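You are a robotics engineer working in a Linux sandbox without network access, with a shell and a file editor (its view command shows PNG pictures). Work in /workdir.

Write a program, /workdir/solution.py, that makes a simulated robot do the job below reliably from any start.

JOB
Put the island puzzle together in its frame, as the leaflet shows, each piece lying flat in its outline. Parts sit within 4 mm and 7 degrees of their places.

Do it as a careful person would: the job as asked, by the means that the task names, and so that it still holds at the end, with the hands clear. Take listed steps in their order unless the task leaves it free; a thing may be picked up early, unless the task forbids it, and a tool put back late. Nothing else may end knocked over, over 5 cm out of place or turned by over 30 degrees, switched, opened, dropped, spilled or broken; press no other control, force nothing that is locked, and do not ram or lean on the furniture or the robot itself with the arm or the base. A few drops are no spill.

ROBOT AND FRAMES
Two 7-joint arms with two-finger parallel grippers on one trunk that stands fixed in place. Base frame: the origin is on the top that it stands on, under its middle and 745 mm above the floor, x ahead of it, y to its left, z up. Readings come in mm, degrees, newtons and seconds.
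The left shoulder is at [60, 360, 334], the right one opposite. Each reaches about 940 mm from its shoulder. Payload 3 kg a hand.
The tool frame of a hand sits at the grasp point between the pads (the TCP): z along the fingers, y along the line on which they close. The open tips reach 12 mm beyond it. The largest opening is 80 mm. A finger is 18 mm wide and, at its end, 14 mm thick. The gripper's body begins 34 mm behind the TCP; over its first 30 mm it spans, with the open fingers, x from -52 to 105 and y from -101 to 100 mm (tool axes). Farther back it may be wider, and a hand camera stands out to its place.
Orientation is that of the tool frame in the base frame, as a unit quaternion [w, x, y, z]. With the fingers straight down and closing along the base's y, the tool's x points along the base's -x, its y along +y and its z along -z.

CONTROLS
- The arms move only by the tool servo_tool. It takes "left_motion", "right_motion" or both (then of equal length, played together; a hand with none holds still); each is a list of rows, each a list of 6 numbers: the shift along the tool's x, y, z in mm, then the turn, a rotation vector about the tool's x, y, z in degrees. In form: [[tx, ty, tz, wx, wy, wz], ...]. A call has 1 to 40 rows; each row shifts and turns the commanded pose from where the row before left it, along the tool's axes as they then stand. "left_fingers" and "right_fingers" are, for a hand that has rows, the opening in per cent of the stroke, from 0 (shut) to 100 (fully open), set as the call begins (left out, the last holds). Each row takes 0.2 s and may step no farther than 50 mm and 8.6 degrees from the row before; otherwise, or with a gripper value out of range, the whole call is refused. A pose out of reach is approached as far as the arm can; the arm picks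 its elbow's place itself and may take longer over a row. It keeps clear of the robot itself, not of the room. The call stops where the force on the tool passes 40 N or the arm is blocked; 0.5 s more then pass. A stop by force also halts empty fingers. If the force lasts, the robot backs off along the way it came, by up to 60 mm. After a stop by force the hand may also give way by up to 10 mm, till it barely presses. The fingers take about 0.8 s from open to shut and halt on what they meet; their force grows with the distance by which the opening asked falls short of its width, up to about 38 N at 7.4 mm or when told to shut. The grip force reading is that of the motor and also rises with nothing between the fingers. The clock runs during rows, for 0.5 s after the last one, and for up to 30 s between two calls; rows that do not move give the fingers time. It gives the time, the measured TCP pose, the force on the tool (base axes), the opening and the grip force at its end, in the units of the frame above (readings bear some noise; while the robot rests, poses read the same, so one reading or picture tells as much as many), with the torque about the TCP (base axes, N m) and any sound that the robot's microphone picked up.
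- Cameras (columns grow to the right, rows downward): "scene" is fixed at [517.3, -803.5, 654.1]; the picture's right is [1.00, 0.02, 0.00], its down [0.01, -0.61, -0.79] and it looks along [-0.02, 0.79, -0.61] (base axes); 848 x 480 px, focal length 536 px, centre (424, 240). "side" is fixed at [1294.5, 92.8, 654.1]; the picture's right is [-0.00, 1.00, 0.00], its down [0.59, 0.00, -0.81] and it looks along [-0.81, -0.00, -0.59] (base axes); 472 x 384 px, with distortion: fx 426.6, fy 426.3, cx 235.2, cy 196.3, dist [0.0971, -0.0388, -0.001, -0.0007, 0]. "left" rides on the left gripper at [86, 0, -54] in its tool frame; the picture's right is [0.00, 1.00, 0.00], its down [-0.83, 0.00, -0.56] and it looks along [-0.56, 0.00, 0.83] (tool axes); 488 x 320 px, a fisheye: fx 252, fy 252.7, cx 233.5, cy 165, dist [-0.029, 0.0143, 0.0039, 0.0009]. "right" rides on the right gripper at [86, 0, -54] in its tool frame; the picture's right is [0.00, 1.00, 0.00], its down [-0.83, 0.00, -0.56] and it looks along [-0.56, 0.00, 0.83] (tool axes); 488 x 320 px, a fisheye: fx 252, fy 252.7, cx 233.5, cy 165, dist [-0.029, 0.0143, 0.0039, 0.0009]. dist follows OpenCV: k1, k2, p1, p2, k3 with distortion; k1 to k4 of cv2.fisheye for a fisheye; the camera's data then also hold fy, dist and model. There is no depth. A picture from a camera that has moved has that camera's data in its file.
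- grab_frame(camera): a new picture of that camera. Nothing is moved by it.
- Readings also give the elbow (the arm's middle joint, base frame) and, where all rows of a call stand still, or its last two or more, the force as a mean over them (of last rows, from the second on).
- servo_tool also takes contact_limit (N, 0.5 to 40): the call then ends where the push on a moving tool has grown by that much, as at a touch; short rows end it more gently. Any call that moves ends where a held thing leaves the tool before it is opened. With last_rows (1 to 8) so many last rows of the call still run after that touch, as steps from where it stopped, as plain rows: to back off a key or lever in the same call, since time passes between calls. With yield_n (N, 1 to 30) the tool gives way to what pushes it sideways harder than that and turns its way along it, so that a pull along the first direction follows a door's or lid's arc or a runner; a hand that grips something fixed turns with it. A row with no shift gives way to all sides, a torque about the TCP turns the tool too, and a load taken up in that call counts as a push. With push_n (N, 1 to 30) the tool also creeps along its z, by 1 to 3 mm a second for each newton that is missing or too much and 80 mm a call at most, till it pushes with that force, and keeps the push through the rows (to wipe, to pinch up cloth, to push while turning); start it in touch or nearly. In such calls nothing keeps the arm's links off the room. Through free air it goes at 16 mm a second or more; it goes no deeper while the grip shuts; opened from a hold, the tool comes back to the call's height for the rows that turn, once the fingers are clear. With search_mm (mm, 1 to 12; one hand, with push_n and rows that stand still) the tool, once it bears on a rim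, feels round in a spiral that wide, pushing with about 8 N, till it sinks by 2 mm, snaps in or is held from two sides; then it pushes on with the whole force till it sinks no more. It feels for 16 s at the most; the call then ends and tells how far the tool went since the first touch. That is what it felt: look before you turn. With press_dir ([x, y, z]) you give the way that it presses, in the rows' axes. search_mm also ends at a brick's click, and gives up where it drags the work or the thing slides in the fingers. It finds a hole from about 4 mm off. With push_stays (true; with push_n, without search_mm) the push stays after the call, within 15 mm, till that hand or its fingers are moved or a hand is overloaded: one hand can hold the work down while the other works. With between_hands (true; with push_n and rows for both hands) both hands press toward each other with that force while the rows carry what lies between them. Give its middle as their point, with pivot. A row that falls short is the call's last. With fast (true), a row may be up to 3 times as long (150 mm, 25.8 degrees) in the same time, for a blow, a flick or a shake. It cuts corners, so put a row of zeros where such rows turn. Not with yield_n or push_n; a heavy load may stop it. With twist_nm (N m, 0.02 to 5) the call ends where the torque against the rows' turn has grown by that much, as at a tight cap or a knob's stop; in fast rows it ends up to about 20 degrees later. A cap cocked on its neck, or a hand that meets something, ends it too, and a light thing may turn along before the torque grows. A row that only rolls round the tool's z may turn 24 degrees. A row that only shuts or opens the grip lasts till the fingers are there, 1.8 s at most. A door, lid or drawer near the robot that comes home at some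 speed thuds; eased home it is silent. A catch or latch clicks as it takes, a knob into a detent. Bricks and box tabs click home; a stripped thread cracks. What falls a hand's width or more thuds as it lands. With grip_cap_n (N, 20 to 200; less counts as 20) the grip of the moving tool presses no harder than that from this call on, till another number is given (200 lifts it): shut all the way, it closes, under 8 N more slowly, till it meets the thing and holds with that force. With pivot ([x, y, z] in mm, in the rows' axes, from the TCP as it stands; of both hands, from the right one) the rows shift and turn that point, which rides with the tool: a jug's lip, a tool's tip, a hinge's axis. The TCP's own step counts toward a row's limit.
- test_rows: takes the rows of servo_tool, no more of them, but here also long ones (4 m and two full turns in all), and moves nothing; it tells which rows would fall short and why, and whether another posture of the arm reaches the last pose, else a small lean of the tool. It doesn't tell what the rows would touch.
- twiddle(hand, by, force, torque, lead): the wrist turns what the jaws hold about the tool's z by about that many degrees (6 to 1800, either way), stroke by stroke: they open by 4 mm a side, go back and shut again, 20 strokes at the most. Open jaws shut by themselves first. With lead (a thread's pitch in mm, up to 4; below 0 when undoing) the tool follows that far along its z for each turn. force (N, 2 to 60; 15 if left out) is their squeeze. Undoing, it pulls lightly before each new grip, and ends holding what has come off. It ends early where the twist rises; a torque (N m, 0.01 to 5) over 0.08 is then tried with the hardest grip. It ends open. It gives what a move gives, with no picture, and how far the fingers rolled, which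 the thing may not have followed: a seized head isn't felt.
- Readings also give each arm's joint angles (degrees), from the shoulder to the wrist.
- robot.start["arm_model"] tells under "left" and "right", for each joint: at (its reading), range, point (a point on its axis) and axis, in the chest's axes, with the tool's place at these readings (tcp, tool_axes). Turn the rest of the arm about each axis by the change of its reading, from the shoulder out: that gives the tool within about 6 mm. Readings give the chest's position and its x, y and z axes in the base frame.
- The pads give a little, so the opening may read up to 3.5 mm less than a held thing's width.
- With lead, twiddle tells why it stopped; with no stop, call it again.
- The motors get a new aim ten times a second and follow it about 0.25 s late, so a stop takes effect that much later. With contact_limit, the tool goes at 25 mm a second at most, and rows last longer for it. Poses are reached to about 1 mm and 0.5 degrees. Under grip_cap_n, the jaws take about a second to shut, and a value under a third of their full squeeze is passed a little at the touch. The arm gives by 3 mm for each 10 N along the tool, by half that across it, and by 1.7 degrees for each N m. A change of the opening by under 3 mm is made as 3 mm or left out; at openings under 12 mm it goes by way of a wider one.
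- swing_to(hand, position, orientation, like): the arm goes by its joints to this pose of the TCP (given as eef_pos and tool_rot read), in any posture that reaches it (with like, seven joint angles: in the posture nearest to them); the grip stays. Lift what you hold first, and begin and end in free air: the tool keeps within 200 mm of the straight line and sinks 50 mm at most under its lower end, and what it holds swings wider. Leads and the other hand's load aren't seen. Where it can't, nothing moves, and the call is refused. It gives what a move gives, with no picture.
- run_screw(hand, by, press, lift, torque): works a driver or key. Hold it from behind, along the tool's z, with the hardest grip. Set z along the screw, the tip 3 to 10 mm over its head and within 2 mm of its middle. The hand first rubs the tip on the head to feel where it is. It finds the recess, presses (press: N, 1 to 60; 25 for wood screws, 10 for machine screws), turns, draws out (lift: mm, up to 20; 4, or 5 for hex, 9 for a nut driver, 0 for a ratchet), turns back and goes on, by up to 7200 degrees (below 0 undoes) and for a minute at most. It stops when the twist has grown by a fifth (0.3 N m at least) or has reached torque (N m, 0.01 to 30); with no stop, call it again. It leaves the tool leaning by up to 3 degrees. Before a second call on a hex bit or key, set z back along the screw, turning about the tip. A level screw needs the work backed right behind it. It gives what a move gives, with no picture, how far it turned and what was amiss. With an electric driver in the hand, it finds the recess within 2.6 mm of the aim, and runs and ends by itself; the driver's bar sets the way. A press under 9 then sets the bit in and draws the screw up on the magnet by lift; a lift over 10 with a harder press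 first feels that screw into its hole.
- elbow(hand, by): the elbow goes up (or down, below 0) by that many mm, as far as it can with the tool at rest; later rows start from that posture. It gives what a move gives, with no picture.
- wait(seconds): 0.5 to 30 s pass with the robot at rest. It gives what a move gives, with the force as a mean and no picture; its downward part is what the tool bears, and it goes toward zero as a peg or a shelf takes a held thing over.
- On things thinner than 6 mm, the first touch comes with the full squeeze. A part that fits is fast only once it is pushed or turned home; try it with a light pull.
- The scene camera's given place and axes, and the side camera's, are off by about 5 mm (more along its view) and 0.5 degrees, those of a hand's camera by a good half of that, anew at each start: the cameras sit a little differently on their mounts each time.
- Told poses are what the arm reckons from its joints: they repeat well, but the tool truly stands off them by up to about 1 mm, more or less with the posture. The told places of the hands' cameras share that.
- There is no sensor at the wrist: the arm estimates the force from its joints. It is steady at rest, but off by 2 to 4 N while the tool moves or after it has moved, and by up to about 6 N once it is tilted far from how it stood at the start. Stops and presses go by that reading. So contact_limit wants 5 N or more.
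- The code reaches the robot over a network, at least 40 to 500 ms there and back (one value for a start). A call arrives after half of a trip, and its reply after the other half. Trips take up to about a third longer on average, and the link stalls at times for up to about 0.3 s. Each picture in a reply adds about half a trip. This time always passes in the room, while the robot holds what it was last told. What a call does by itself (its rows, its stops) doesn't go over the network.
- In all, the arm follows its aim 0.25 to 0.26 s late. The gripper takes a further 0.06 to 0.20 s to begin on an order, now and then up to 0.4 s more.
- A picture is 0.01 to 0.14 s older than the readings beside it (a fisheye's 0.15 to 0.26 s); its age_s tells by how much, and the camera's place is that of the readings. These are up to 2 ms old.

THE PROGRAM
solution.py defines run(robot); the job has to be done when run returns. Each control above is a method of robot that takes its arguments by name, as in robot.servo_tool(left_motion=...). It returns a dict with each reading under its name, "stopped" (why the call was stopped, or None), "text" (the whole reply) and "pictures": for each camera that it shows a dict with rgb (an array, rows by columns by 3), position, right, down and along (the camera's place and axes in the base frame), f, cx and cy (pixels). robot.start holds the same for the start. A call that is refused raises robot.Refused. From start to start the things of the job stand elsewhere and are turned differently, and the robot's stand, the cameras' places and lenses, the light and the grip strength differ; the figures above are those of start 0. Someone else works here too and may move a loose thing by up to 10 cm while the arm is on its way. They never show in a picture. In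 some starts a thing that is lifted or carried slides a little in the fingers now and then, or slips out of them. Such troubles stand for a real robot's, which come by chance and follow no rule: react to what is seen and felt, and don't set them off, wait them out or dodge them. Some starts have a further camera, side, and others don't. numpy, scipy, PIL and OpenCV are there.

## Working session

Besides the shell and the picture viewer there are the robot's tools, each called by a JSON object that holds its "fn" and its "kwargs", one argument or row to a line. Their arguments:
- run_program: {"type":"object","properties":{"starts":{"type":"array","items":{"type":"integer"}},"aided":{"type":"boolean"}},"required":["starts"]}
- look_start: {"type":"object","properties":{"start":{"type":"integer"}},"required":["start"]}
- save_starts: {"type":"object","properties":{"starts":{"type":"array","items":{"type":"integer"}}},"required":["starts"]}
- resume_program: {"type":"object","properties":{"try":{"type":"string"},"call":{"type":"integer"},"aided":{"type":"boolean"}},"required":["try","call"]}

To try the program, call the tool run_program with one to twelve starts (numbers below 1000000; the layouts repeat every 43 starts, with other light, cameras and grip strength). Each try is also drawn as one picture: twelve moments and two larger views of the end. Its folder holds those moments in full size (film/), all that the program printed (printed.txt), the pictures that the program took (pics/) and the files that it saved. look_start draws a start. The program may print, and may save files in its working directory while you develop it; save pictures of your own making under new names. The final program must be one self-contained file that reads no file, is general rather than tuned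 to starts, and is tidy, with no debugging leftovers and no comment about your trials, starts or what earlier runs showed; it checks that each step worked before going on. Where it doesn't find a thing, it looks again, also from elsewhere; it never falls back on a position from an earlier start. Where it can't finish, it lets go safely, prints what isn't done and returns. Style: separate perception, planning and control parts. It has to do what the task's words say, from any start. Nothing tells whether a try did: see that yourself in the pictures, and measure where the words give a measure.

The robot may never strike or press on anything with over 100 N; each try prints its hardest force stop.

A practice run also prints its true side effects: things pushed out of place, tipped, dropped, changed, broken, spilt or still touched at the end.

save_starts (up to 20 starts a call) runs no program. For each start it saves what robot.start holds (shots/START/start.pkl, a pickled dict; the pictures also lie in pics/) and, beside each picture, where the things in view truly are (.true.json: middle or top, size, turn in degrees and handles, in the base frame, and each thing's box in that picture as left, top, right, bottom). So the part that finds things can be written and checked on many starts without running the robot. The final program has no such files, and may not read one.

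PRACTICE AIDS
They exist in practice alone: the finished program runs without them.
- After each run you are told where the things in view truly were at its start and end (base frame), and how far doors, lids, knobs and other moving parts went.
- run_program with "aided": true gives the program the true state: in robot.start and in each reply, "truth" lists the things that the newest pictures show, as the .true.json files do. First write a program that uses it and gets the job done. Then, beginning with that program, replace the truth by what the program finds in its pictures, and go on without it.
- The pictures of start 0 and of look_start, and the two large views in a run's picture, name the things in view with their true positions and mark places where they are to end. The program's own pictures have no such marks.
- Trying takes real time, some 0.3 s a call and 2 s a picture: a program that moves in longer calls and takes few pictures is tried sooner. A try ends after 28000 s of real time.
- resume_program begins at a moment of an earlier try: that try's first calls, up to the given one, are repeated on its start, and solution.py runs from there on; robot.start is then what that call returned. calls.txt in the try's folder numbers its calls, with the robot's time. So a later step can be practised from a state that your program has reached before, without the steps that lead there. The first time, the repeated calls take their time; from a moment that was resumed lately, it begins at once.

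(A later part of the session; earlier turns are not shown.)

View /workdir/v/a.png

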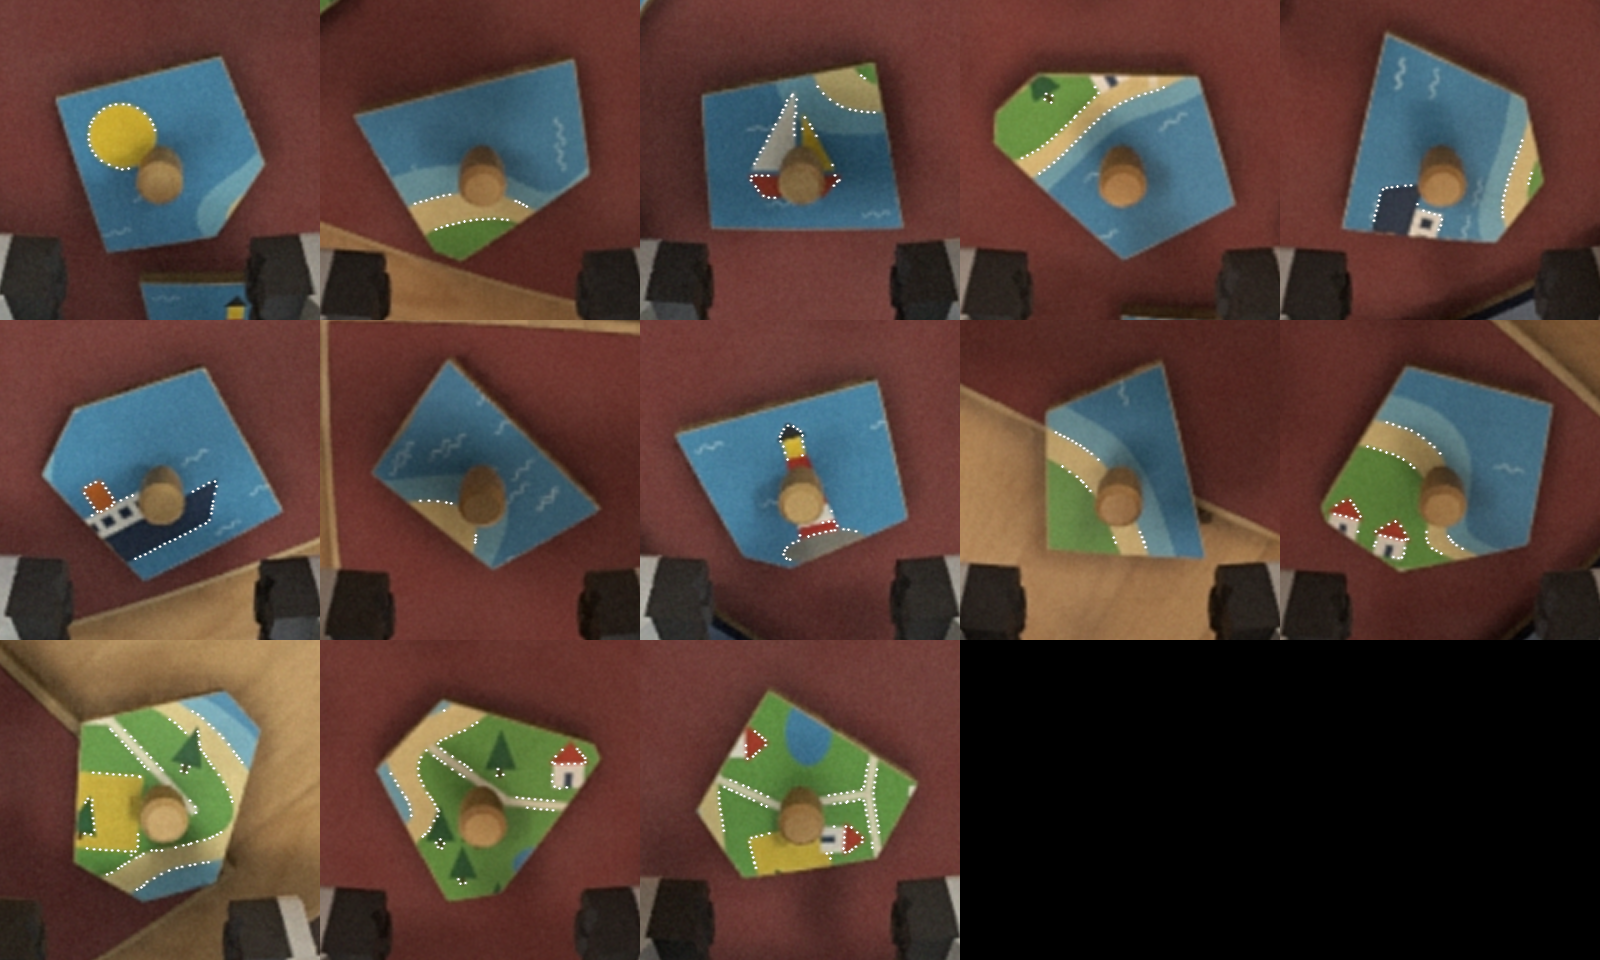

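```bash
cd /workdir && ls -la . src dev runs && wc -l src/*.py && cat src/a_head.py src/b_perception.py
```

```text
.:
total 116
drwxr-xr-x  9 agent agent  4096 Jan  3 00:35 .
drwxr-xr-x 22 root  root   4096 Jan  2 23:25 ..
drwxr-xr-x  2 agent agent  4096 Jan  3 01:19 dev
drwxr-xr-x  2 agent agent  4096 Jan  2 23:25 pics
drwxr-xr-x  8 agent agent  4096 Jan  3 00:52 runs
drwxr-xr-x 35 agent agent  4096 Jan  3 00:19 shots
-rw-r--r--  1 agent agent 75168 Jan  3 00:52 solution.py
drwxr-xr-x  2 agent agent  4096 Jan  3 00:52 src
drwxr-xr-x  3 agent agent  4096 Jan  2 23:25 start0
drwxr-xr-x  2 agent agent  4096 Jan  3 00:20 v

dev:
total 272
drwxr-xr-x 2 agent agent  4096 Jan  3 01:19 .
drwxr-xr-x 9 agent agent  4096 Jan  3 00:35 ..
-rw-r--r-- 1 agent agent   123 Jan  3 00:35 build.sh
-rw-r--r-- 1 agent agent   647 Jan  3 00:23 cam0.py
-rw-r--r-- 1 agent agent   304 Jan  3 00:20 common.py
-rw-r--r-- 1 agent agent  1688 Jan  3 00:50 corners.pkl
-rw-r--r-- 1 agent agent   788 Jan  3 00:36 draw.py
-rw-r--r-- 1 agent agent  4086 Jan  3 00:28 ek.py
-rw-r--r-- 1 agent agent  2460 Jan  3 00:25 exp_base.py
-rw-r--r-- 1 agent agent  1465 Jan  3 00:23 graph0.pkl
-rw-r--r-- 1 agent agent  1595 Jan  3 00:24 graph1.pkl
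-rw-r--r-- 1 agent agent  1626 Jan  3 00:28 kin0.py
-rw-r--r-- 1 agent agent  3794 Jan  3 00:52 log.py
-rw-r--r-- 1 agent agent 34150 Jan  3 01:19 marks.pkl
-rw-r--r-- 1 agent agent   557 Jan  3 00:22 mont.py
-rw-r--r-- 1 agent agent 20880 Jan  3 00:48 o1.txt
-rw-r--r-- 1 agent agent 19982 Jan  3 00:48 o2.txt
-rw-r--r-- 1 agent agent   781 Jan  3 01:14 rv.py
-rw-r--r-- 1 agent agent   995 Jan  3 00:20 s1.py
-rw-r--r-- 1 agent agent   610 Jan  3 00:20 s2.py
-rw-r--r-- 1 agent agent   678 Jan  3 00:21 s3.py
-rw-r--r-- 1 agent agent   366 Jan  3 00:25 s4.py
-rw-r--r-- 1 agent agent  1047 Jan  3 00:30 s5.py
-rw-r--r-- 1 agent agent 71374 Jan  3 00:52 sol.py
-rw-r--r-- 1 agent agent   287 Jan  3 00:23 t1.py
-rw-r--r-- 1 agent agent  4518 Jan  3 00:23 t2.py
-rw-r--r-- 1 agent agent  1392 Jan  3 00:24 t3.py
-rw-r--r-- 1 agent agent  1006 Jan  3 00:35 t4.py
-rw-r--r-- 1 agent agent  2619 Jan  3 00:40 t5.py
-rw-r--r-- 1 agent agent   753 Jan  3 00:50 t6.py
-rw-r--r-- 1 agent agent  1200 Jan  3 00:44 t7.py
-rw-r--r-- 1 agent agent  2269 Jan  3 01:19 t8.py
-rw-r--r-- 1 agent agent   904 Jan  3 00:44 truthp.py

runs:
total 32
drwxr-xr-x 8 agent agent 4096 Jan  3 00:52 .
drwxr-xr-x 9 agent agent 4096 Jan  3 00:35 ..
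drwxr-xr-x 4 agent agent 4096 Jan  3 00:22 003_start3
drwxr-xr-x 4 agent agent 4096 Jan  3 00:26 004_start3
drwxr-xr-x 4 agent agent 4096 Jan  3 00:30 005_start8
drwxr-xr-x 4 agent agent 4096 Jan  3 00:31 006_start8
drwxr-xr-x 4 agent agent 4096 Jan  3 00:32 007_start15
drwxr-xr-x 4 agent agent 4096 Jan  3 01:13 008_start3

src:
total 92
drwxr-xr-x 2 agent agent  4096 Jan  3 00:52 .
drwxr-xr-x 9 agent agent  4096 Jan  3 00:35 ..
-rw-r--r-- 1 agent agent  5399 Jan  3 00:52 a_head.py
-rw-r--r-- 1 agent agent 26352 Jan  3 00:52 b_perception.py
-rw-r--r-- 1 agent agent 18315 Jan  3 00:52 c_planning.py
-rw-r--r-- 1 agent agent  4152 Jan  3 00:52 d_control.py
-rw-r--r-- 1 agent agent 17156 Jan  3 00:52 e_job.py
  166 src/a_head.py
  540 src/b_perception.py
  368 src/c_planning.py
   89 src/d_control.py
  354 src/e_job.py
 1517 total
"""Put the island puzzle together in its frame.

The outlines are read from the frame's floor, each loose piece is recognised by
its shape, taken by its knob, measured again in the hand and set into its outline.

Parts: geometry, perception, planning, control, and the job that ties them together.
Lengths are in mm, angles in degrees, poses are 4 x 4 matrices.
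"""
from dataclasses import dataclass, replace
from functools import cached_property
from itertools import combinations, product

import cv2
import numpy as np
from numpy.linalg import inv, norm
from scipy import fft, ndimage
from scipy.optimize import least_squares, linprog
from scipy.sparse.csgraph import dijkstra
from scipy.spatial.distance import cdist
from scipy.spatial.transform import Rotation

# The puzzle. The frame's origin is the middle of its floor, a piece's the foot of its knob.
BOARD_TOP = 9.0
FLOOR_TOP = 14.0
RIM_HEIGHT = 7.0
FRAME_INNER = np.array([120.0, 90.0])    # half sizes
FRAME_OUTER = np.array([138.0, 108.0])
THICKNESS = 8.0
PLAY = 0.5                               # a piece is this much smaller than its outline, all round
KNOB_HEIGHT = 19.4
KNOB_RADIUS = 6.4                        # half way up; a mm less at its foot and top

# The leaflet leans back from its foot, whose middle is its origin.
LEAFLET_HALF_WIDTH = 210.0
LEAFLET_DEPTH = 195.0
LEAFLET_SLOPE = np.array([0.0, 136.0, 265.0])

HANDS = ("right", "left")


# ======================================================================================
# Geometry
# ======================================================================================

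def wrapped(angle):
    return (angle + 180) % 360 - 180


def turn_z(angle):
    """Rotation matrices about z for an array of angles."""
    c, s = np.cos(np.radians(angle)), np.sin(np.radians(angle))
    o = np.zeros_like(c)
    return np.stack([c, -s, o, s, c, o, o, o, o + 1], -1).reshape(np.shape(c) + (3, 3))


def turn_y(angle):
    """Rotation matrices about y for an array of angles."""
    c, s = np.cos(np.radians(angle)), np.sin(np.radians(angle))
    o = np.zeros_like(c)
    return np.stack([c, o, s, o, o + 1, o, -s, o, c], -1).reshape(np.shape(c) + (3, 3))


def make_pose(rotation, position):
    pose = np.zeros(np.shape(rotation)[:-2] + (4, 4))
    pose[..., :3, :3], pose[..., :3, 3], pose[..., 3, 3] = rotation, position, 1
    return pose


def flat_pose(x, y, z, yaw=0.0):
    return make_pose(turn_z(yaw), [x, y, z])


def motion(step):
    """The pose for six numbers: a shift and a rotation vector."""
    return make_pose(cv2.Rodrigues(np.radians(np.asarray(step[3:], float)))[0], step[:3])


def step_between(a, b):
    """The six numbers that lead from pose a to pose b, in the axes of a."""
    relative = inv(a) @ b
    return np.r_[relative[:3, 3], Rotation.from_matrix(relative[:3, :3]).as_rotvec(degrees=True)]


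def steps_along(poses, shift, turn):
    """Poses that lead from the first of poses through the others in steps of at most this size."""
    steps = []
    for a, b in zip(poses, poses[1:]):
        step = step_between(a, b)
        count = int(max(norm(step[:3]) / shift, norm(step[3:]) / turn)) + 1
        steps += [a @ motion(step * (i + 1) / count) for i in range(count)]
    return np.array(steps)


def is_near(a, b, distance, angle):
    step = step_between(a, b)
    return norm(step[:3]) < distance and norm(step[3:]) < angle


def transform(pose, points):
    return np.asarray(points) @ pose[:3, :3].T + pose[:3, 3]


def raised(pose, height):
    return flat_pose(0, 0, height) @ pose


def yaw_of(pose):
    return np.degrees(np.arctan2(pose[1, 0] - pose[0, 1], pose[0, 0] + pose[1, 1]))


def tilt_of(pose):
    return np.degrees(np.arccos(np.clip(pose[2, 2], -1, 1)))


def levelled(pose, z):
    return flat_pose(pose[0, 3], pose[1, 3], z, yaw_of(pose))


def at_height(points, z):
    points = np.asarray(points, float)
    return np.concatenate([points, np.full(points.shape[:-1] + (1,), z)], -1)


def unit(vectors):
    return vectors / (norm(vectors, axis=-1, keepdims=True) + 1e-12)


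def grid(middle, half_size, pitch):
    """Points (rows along x, columns along y) that cover a rectangle."""
    axes = [m + np.arange(-h + pitch / 2, h, pitch) for m, h in zip(middle, half_size)]
    return np.stack(np.meshgrid(*axes, indexing="ij"), -1)


def rectangle(half_size):
    return half_size * np.array([[-1, -1], [1, -1], [1, 1], [-1, 1]])


def sides_of(polygon):
    """Outward normals and offsets of the sides of a convex, anticlockwise polygon."""
    normals = unit((np.roll(polygon, -1, 0) - polygon)[:, ::-1] * [1, -1])
    return normals, (normals * polygon).sum(1)


def outside_by(polygon, points):
    """How far points lie outside a convex polygon (below 0 inside)."""
    normals, offsets = sides_of(polygon)
    return (points[..., :2] @ normals.T - offsets).max(-1)


def inset(polygon, by):
    normals, offsets = sides_of(polygon)
    return np.array([np.linalg.solve(normals[[i - 1, i]], offsets[[i - 1, i]] - by)
                     for i in range(len(polygon))])


def centroid(polygon):
    moments = cv2.moments(polygon.astype(np.float32))
    return np.array([moments["m10"], moments["m01"]]) / moments["m00"]


def distance_to_segment(points, a, b):
    along = np.clip((points - a) @ (b - a) / ((b - a) @ (b - a) + 1e-9), 0, 1)
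    return norm(points - a - along[..., None] * (b - a), axis=-1)



# ======================================================================================
# Perception
# ======================================================================================

FLOOR_COLOUR = np.array([1.0, 0.845, 0.61])    # the frame's floor serves as the white card
WOOD_GREEN = 0.72                              # green over red of bare wood, in that balance
FLOOR_PAINT = 0.16                             # the floor's paint over its light
TABLE_MIDDLE, TABLE_HALF = (520.0, 0.0), (480.0, 800.0)


def lookup(image, pixels):
    flat = pixels.reshape(-1, pixels.shape[-2], 2).astype(np.float32)
    values = cv2.remap(image, flat, None, cv2.INTER_LINEAR, borderMode=cv2.BORDER_REPLICATE)
    return values.reshape(pixels.shape[:-1] + image.shape[2:])


def without_specks(mask, least_size):
    parts, _ = ndimage.label(mask)
    return mask & (np.bincount(parts.ravel())[parts] >= least_size)


class View:
    """A picture with its camera. A hand's view also knows where its fingers are."""

    def __init__(self, picture, correction, gains, tool=None, opening=None):
        axes = np.column_stack([picture["right"], picture["down"], picture["along"]])
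        self.picture, self.gains, self.tool, self.opening = picture, gains, tool, opening
        self.told = make_pose(Rotation.from_matrix(axes).as_matrix(), picture["position"])
        self.pose = self.told @ correction
        self.eye = self.pose[:3, 3]

    @cached_property
    def colour(self):
        return cv2.GaussianBlur((self.picture["rgb"] * self.gains).astype(np.float32), (0, 0), 0.7)

    @cached_property
    def light(self):
        return self.colour.mean(2) + 12

    @cached_property
    def paint(self):
        """Above 0 on the print and the frame, about 0 on wood, below 0 on the red board."""
        return self.colour[..., 1] - WOOD_GREEN * self.colour[..., 0]

    def project(self, points):
        lens = self.picture
        local = (points - self.eye) @ self.pose[:3, :3]
        across = np.hypot(local[..., 0], local[..., 1]) + 1e-9
        if lens.get("model") == "fisheye":
            radius, terms = np.minimum(np.arctan2(across, local[..., 2]), 1.5), lens["dist"]
        else:
            radius = np.minimum(across / np.maximum(local[..., 2], 1.0), 1.5)
            terms = lens.get("dist", ())[:2]
        radius = radius * (1 + sum(k * radius ** (2 * i + 2) for i, k in enumerate(terms)))
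        focal = [lens["f"], lens.get("fy", lens["f"])]
        return local[..., :2] * (radius / across)[..., None] * focal + [lens["cx"], lens["cy"]]

    def sees(self, points):
        """Which points lie in the picture and not behind the hand's own fingers."""
        size = np.array(self.picture["rgb"].shape[1::-1])
        seen = (abs(self.project(points) - size / 2) < size / 2 - 5).all(-1)
        seen &= unit(points - self.eye) @ self.pose[:3, 2] > 0.55
        if self.tool is not None:
            eye, local = transform(inv(self.tool), self.eye), transform(inv(self.tool), points)
            for face in (10.0, -10.0):
                share = (eye[0] - face) / np.maximum(eye[0] - local[..., :1], 1e-3)
                hit = eye + share * (local - eye)
                out, depth = abs(hit[..., 1]) - self.opening / 2, hit[..., 2]
                finger = (depth < 14) & (out > -2) & (out < 18 + np.maximum(-depth - 5, 0))
                seen &= ~((share[..., 0] < 1) & (finger | (depth < -26)))
        return seen

    def sample(self, image, points):
        return lookup(image, self.project(points))

    def hidden_by(self, polygon, pose, points):
        """Which points lie behind a piece, or too near its rim to be measured."""
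        eye, local = transform(inv(pose), self.eye), transform(inv(pose), points)
        hidden = np.zeros(points.shape[:-1], bool)
        for level in (0.0, -THICKNESS):
            share = (eye[2] - level) / (eye[2] - local[..., 2:])
            hidden |= outside_by(polygon, eye + share * (local - eye)) < 2.0
        return hidden


def merged(views, points, feature):
    """The mean of feature(view) at points over the views that see them, else 0."""
    total, count = 0.0, 0
    for view in views:
        seen = view.sees(points)
        total, count = total + seen * view.sample(feature(view), points), count + seen
    return total / np.maximum(count, 1)


# ---- Fitting known edges to a picture ------------------------------------------------

@dataclass
class Edges:
    """Points on level edges: dark lines, or borders where paint ends along the normal."""
    points: np.ndarray
    normals: np.ndarray
    is_line: np.ndarray

    @staticmethod
    def along(a, b, z, is_line=False):
        length = norm(b - a)
        free = min(2.5 if is_line else 1.5, length / 3)
        share = np.linspace(free, length - free, max(int(length / 2.2), 2)) / length
        normal = np.r_[(b - a)[::-1] * [1, -1] / length, 0]
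        return Edges(at_height(a + share[:, None] * (b - a), z), np.tile(normal, (len(share), 1)),
                     np.full(len(share), is_line))

    @staticmethod
    def around(polygon, z=0.0):
        return Edges.join([Edges.along(a, b, z) for a, b in zip(polygon, np.roll(polygon, -1, 0))])

    @staticmethod
    def of_knob(eye):
        """The contour of a knob as seen from eye."""
        normals = turn_z(np.arange(0.0, 360.0, 15.0))[..., 0]
        level = np.clip(-(normals @ eye) / eye[2] * KNOB_HEIGHT / 4, -1, 1)[:, None]
        points = normals * (KNOB_RADIUS - level ** 2) + (level + 1) * [0, 0, KNOB_HEIGHT / 2]
        return Edges(points, -normals, np.zeros(len(points), bool))

    @staticmethod
    def join(parts):
        return Edges(np.concatenate([part.points for part in parts]),
                     np.concatenate([part.normals for part in parts]),
                     np.concatenate([part.is_line for part in parts]))

    def only(self, chosen):
        return Edges(self.points[chosen], self.normals[chosen], self.is_line[chosen])

    def at(self, pose):
        return Edges(transform(pose, self.points), self.normals @ pose[:3, :3].T, self.is_line)


@dataclass
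class Fit:
    pose: np.ndarray
    support: float = 0.0    # share of the visible edge points that the picture bears out
    seen: float = 0.0       # share of the edge points that are visible


def trace(view, edges, pose, reach):
    """Seek each edge point across its edge, up to reach pixels from where pose puts it.
< truncated lines 390-489 >
... up = np.array([1.0, 0, 0]), unit(LEAFLET_SLOPE)
    foot, side = (2 * share - 1) * LEAFLET_HALF_WIDTH * right, share * LEAFLET_SLOPE
    rim = np.concatenate([foot, foot + LEAFLET_SLOPE, side - LEAFLET_HALF_WIDTH * right,
                          side + LEAFLET_HALF_WIDTH * right])
    outward = np.repeat([-up, up, -right, right], len(share), 0)
    images = [whiteness(view) for view in views]

    def best_of(places, yaw, band):
        probes = np.stack([rim - band * outward, rim + band * outward]) @ turn_z(yaw).T
        probes = probes[:, None] + at_height(places, 0.0)[:, None]
        total, count = 0.0, 0.5 * len(rim)
        for view, image in zip(views, images):
            seen, (inner, outer) = view.sees(probes).all(0), view.sample(image, probes)
            total, count = total + (seen * inner * (1.2 - outer)).sum(1), count + seen.sum(1)
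        score = total / count
        return score.max(), tuple(places[score.argmax()]), yaw

    behind = grid((0, 260), (240, 150), 14.0).reshape(-1, 2)
    score, place, yaw = max(best_of(frame[:2, 3] + behind @ turn_z(yaw)[:2, :2].T, yaw, 14.0)
                            for yaw in np.arange(0.0, 360.0, 5.0))
    places = grid(place, (24, 24), 4.0).reshape(-1, 2)
    _, place, yaw = max(best_of(places, yaw + turn, 8.0) for turn in np.arange(-6.0, 6.1, 1.5))
    return flat_pose(*place, 0.0, yaw) if score > 0.45 else None


def find_board(views, frame):
    """The outline of the red board round the frame, as far as it is seen."""
    table = at_height(grid(TABLE_MIDDLE, TABLE_HALF, 4.0), BOARD_TOP)
    red = ndimage.binary_opening(merged(views, table, redness) > 0.6, iterations=2)
    under = outside_by(rectangle(FRAME_OUTER), transform(inv(frame), table)) < 15
    parts, _ = ndimage.label(red | under)
    board = table[parts == parts[under].max()][:, :2].astype(np.float32)
    return cv2.convexHull(board, clockwise=False)[:, 0].astype(float)


def colour_gains(view, frame):
    """The gains that give the frame's empty floor its proper colour in this camera."""
    floor = transform(frame, at_height(grid((0, 0), FRAME_INNER - 20, 8.0), 0.0))
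    seen = view.sees(floor) & (view.sample(yellowness(view), floor) > 0.7)
    if seen.mean() < 0.3:
        return view.gains
    colours = view.sample(view.colour, floor)[seen]
    gains = view.gains * FLOOR_COLOUR / np.median(colours / colours[:, 1:2], 0)
    return gains / gains[1]


def rim_edges(view, frame):
    """The rim's outer edges, but for those whose wall faces the camera and blurs them."""
    rim = Edges.around(rectangle(FRAME_OUTER), RIM_HEIGHT)
    eye = transform(inv(frame), view.eye)
    return rim.only(((rim.points - eye) * rim.normals).sum(1) > 5)


def calibrate(sightings, guess):
    """A hand camera's mounting error and the frame's pose, from (view, frame pose) pairs.

    Also gives how far the views then still disagree.
    """
    corners = at_height(rectangle(FRAME_INNER), 0.0)
    seen = [transform(inv(view.pose) @ frame, corners) for view, frame in sightings]

    def errors(x):
        true = transform(flat_pose(x[6], x[7], FLOOR_TOP, x[8]), corners)
        return np.ravel([transform(view.told @ motion(x[:6]), points) - true
                         for (view, _), points in zip(sightings, seen)])

    doubt = np.array([4, 4, 4, 0.5, 0.5, 0.5])
    x = least_squares(lambda x: np.r_[errors(x), x[:6] / doubt],
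                      np.r_[np.zeros(6), guess[:2, 3], yaw_of(guess)], loss="soft_l1").x
    return motion(x[:6]), flat_pose(x[6], x[7], FLOOR_TOP, x[8]), errors(x).std()


# ---- The outlines --------------------------------------------------------------------

class Puzzle:
    """The outlines on the frame's floor and the shapes of the pieces that go in them.

    Areas are numbered from 0, the four walls from -1 down. Corners maps each three
    areas that meet to the place where they do.
    """

    def __init__(self, corners):
        self.corners = corners
        self.borders = {tuple(sorted(set(a) & set(b))): (a, b) for a, b in combinations(corners, 2)
                        if len(set(a) & set(b)) == 2}
        self.pieces = range(max(map(max, corners)) + 1)
        self.middles, self.shapes, self.prints = [], [], []
        for piece in self.pieces:
            outline = np.array([place for areas, place in corners.items() if piece in areas])
            spokes = outline - outline.mean(0)
            outline = outline[np.argsort(np.arctan2(spokes[:, 1], spokes[:, 0]))]
            middle = centroid(outline)
            self.middles.append(middle)
            self.shapes.append(inset(outline - middle, PLAY))
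            self.prints.append(Edges.around(self.shapes[-1]))

    def ends(self, border):
        return np.array([self.corners[corner] for corner in self.borders[border]])

    def line(self, border):
        return Edges.along(*self.ends(border), 0.0, is_line=True)

    def sides(self, piece):
        """For each side of a piece: the area beyond it, its outward normal and the gap there."""
        for border in self.borders:
            if piece in border:
                a, b = self.ends(border)
                normal, other = unit((b - a)[::-1] * [1, -1]), sum(border) - piece
                normal *= np.sign(normal @ (a - self.middles[piece]))
                yield other, normal, PLAY if other < 0 else 2 * PLAY

    def seat(self, piece, offset=(0.0, 0.0, 0.0)):
        """A piece's pose in the frame when it lies off its place by offset (x, y, yaw)."""
        return flat_pose(*(self.middles[piece] + offset[:2]), THICKNESS, offset[2])

    def offset(self, piece, pose):
        return np.r_[pose[:2, 3] - self.middles[piece], yaw_of(pose)]


def floor_areas(view, frame, pitch):
    """A map of the areas between the floor's lines with the walls round it, or None."""
    floor = transform(frame, at_height(grid((0, 0), FRAME_INNER, pitch), 0.0))
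    light = np.log(view.sample(view.light, floor))
    disc = cv2.getStructuringElement(cv2.MORPH_ELLIPSE, (int(7 / pitch) | 1,) * 2)
    darkness = cv2.morphologyEx(light, cv2.MORPH_BLACKHAT, disc)
    lines = without_specks(darkness > 0.4 * np.percentile(darkness, 98.5), 25 / pitch ** 2)
    free = ndimage.distance_transform_edt(np.pad(~lines & view.sees(floor), 1))[1:-1, 1:-1]
    cores, count = ndimage.label(without_specks(free * pitch > 2.5, 400 / pitch ** 2))
    if count < 2:
        return None
    nearest = ndimage.distance_transform_edt(cores == 0, return_indices=True)[1]
    areas = np.pad(cores[tuple(nearest)] - 1, 1)
    areas[:, 0], areas[:, -1], areas[0], areas[-1] = -1, -2, -3, -4
    for area in range(count):
        cells = np.argwhere(areas == area).astype(np.int32)
        if len(cells) < 0.97 * cv2.contourArea(cv2.convexHull(cells)):
            return None
    return areas


def refine_outlines(puzzle, sightings):
    """Move the corners to where the lines run in (view, frame pose) pairs."""
    column = {corner: 2 * i for i, corner in enumerate(puzzle.corners)}
    places = np.ravel(list(puzzle.corners.values()))
    rows, values = [np.eye(len(places)) * 0.2], [np.zeros(len(places))]
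    for border, (a, b) in puzzle.borders.items():
        if min(border) < 0:
            continue
        line, ends = puzzle.line(border), puzzle.ends(border)
        share = norm(line.points[:, :2] - ends[0], axis=1, keepdims=True) / norm(ends[1] - ends[0])
        slopes = np.zeros((len(share), len(places)))
        slopes[:, column[a]:column[a] + 2] = line.normals[:, :2] * (1 - share)
        slopes[:, column[b]:column[b] + 2] = line.normals[:, :2] * share
        for view, frame in sightings:
            _, _, offsets, scale = trace(view, line, frame, 3)
            found = ~np.isnan(offsets) & view.sees(transform(frame, line.points))
            rows.append((slopes * scale[:, None])[found])
            values.append(offsets[found])
    rows, values = np.concatenate(rows), np.concatenate(values)
    free = abs(places) < np.tile(FRAME_INNER, len(column)) - 0.01
    weights = np.ones(len(values))
    for _ in range(4):
        change = np.linalg.lstsq(rows[:, free] * weights[:, None], values * weights, rcond=None)[0]
        weights = 1 / np.hypot(1, (rows[:, free] @ change - values) / 0.3)
    places[free] += change
    return Puzzle(dict(zip(puzzle.corners, places.reshape(-1, 2))))


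def read_outlines(view, frame):
    """The puzzle as a view of the whole empty frame shows it, or None."""
    pitch = 0.5
    areas = floor_areas(view, frame, pitch)
    if areas is None:
        return None
    blocks = np.sort([areas[:-1, :-1], areas[1:, :-1], areas[:-1, 1:], areas[1:, 1:]], 0)
    corners = {}
    for i, j in np.argwhere((np.diff(blocks, axis=0) > 0).sum(0) >= 2):
        corners[tuple(np.unique(blocks[:, i, j]).tolist())] = np.array([i, j]) * pitch - FRAME_INNER
    if len(corners) != 2 * (areas.max() + 1) + 2:    # Euler's count where three areas meet at each
        return None
    puzzle = Puzzle(corners)
    for _ in range(2):
        puzzle = refine_outlines(puzzle, [(view, frame)])
    return puzzle


def fit_frame(view, guess, doubt, reaches, puzzle=None, placed=(), held=None):
    """Fit the frame by its rim, its uncovered lines and the pieces placed in it.

    Placed maps pieces to their offsets; held is a piece in the hand with its pose.
    """
    parts = [rim_edges(view, guess)]
    for border in puzzle.borders if puzzle else ():
        if min(border) >= 0 and not set(border) & set(placed):
            parts.append(puzzle.line(border))
    parts += [puzzle.prints[piece].at(puzzle.seat(piece, placed[piece])) for piece in placed]
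    edges = Edges.join(parts)
    points = transform(guess, edges.points)
    hidden = np.zeros(len(points), bool)
    for piece in placed:
        pose = guess @ puzzle.seat(piece, placed[piece])
        hidden |= edges.is_line & view.hidden_by(puzzle.shapes[piece], pose, points)
    if held:
        hidden |= view.hidden_by(puzzle.shapes[held[0]], held[1], points)
    return fit_edges(view, edges.only(~hidden), guess, doubt, reaches)


# ---- The pieces ----------------------------------------------------------------------

def fit_piece(view, puzzle, piece, guess, doubt, reaches=(8, 6, 4, 3, 2, 2)):
    """Fit a lying piece by the border of its print and by its knob."""
    knob = Edges.of_knob(transform(inv(guess), view.eye))
    return fit_edges(view, Edges.join([puzzle.prints[piece], knob]), guess, doubt, reaches)


def rested(view, puzzle, piece, pose):
    """A lying piece's pose, made exact where it lies flat on the table, the board or the floor."""
    level = min((0.0, BOARD_TOP, FLOOR_TOP), key=lambda z: abs(z + THICKNESS - pose[2, 3]))
    level += THICKNESS
    if tilt_of(pose) > 2.5 or abs(pose[2, 3] - level) > 3:
        return pose
    doubt = (3, 3, 0.2, 0.2, 0.2, 3)
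    return fit_piece(view, puzzle, piece, levelled(pose, level), doubt, (4, 3, 2)).pose


def fit_held(view, puzzle, piece, grip, measured):
    """Fit the piece in the hand. A grip that was measured before stands unless the piece slid."""
    edges, guess = puzzle.prints[piece], view.tool @ inv(grip)
    doubt = (0.05,) * 6 if measured else (1.0, 1.0, 0.3, 1.0, 1.0, 4.0)
    still = fit_edges(view, edges, guess, doubt, (2,) if measured else (8, 5, 3, 2, 2))
    slid = max((fit_edges(view, edges, guess @ flat_pose(0, 0, -drop, turn), (3, 3, 2, 3, 3, 8),
                          (12, 8, 5, 3, 2, 2)) for drop, turn in product((0, 5), (0, -10, 10))),
               key=lambda fit: fit.support)
    return slid if slid.support > still.support + 0.15 else still


class PieceFinder:
    """Finds loose pieces by their print and tells them apart by their shapes."""

    PITCH, HALF = 1.5, 72.0
    YAWS = np.arange(0.0, 360.0, 5.0)
    LEVEL = BOARD_TOP + THICKNESS

    def __init__(self, puzzle):
        self.puzzle = puzzle
        patch = grid((0, 0), (self.HALF, self.HALF), self.PITCH) - self.PITCH / 2
        stencils = []
        for shape, yaw in product(puzzle.shapes, self.YAWS):
            out = outside_by(shape, patch @ turn_z(yaw)[:2, :2])
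            stencil = -np.tanh(out / 1.5) * np.exp(-(out / np.where(out < 0, 12, 7)) ** 2)
            stencils.append(fft.ifftshift(stencil / abs(stencil).sum()).astype(np.float32))
        spectra = np.conj(fft.rfft2(np.array(stencils)))
        self.spectra = spectra.reshape((len(puzzle.shapes), -1) + spectra.shape[1:])

    def print_map(self, view, places, frame, placed):
        """From 1 where places show a loose piece's print to -1 where not; 0 if that is unknown."""
        points = at_height(places, self.LEVEL)
        local = transform(inv(frame), points)
        on_frame = outside_by(rectangle(FRAME_OUTER), local) < 4
        known = view.sees(points) & ~(on_frame & (outside_by(rectangle(FRAME_INNER), local) > -4))
        for piece in placed:
            known &= outside_by(self.puzzle.shapes[piece] + self.puzzle.middles[piece], local) > 4
        paint = view.sample(view.paint / view.light, points)
        return known * np.clip((paint - np.where(on_frame, 0.24, 0.09)) / 0.05, -1, 1)

    def spots(self, view, frame, placed):
        """Places where a view shows a patch of sea or meadow of about a piece's size."""
        pitch = 3.0
        table = grid(TABLE_MIDDLE, TABLE_HALF, pitch)
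        red, green, blue = np.moveaxis(view.colour, -1, 0)
        vivid = view.sample((np.maximum(green, blue) - red) / view.light, at_height(table, self.LEVEL))
        patches = (self.print_map(view, table, frame, placed) > 0) & (vivid > 0.2)
        parts, _ = ndimage.label(ndimage.binary_opening(patches))
        patches = (parts > 0) & (np.bincount(parts.ravel())[parts] * pitch ** 2 < 12000)
        density = ndimage.gaussian_filter(patches.astype(float), 18 / pitch)
        peaks = (density == ndimage.maximum_filter(density, int(50 / pitch))) & (density > 0.14)
        return list(table[peaks])

    def recognise(self, view, spot, pieces, frame, placed):
        """The fits (piece, Fit) of the likeliest of pieces near a spot, the best first."""
        places = grid(spot, (self.HALF, self.HALF), self.PITCH)
        spectrum = fft.rfft2(self.print_map(view, places, frame, placed).astype(np.float32))
        near = norm(places - spot, axis=-1) < 28
        guesses = []
        for piece in pieces:
            scores = fft.irfft2(self.spectra[piece] * spectrum)[:, near]
            best = scores.max(1)
            for i in np.flatnonzero(best == ndimage.maximum_filter1d(best, 7, mode="wrap")):
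                x, y = places[near][scores[i].argmax()]
                guesses.append((best[i], piece, flat_pose(x, y, self.LEVEL, self.YAWS[i])))
        guesses.sort(key=lambda guess: -guess[0])
        fits = [(piece, fit_piece(view, self.puzzle, piece, pose, (10, 10, 6, 8, 8, 15)))
                for _, piece, pose in guesses[:10]]
        return sorted(fits, key=lambda fit: -fit[1].support)
```

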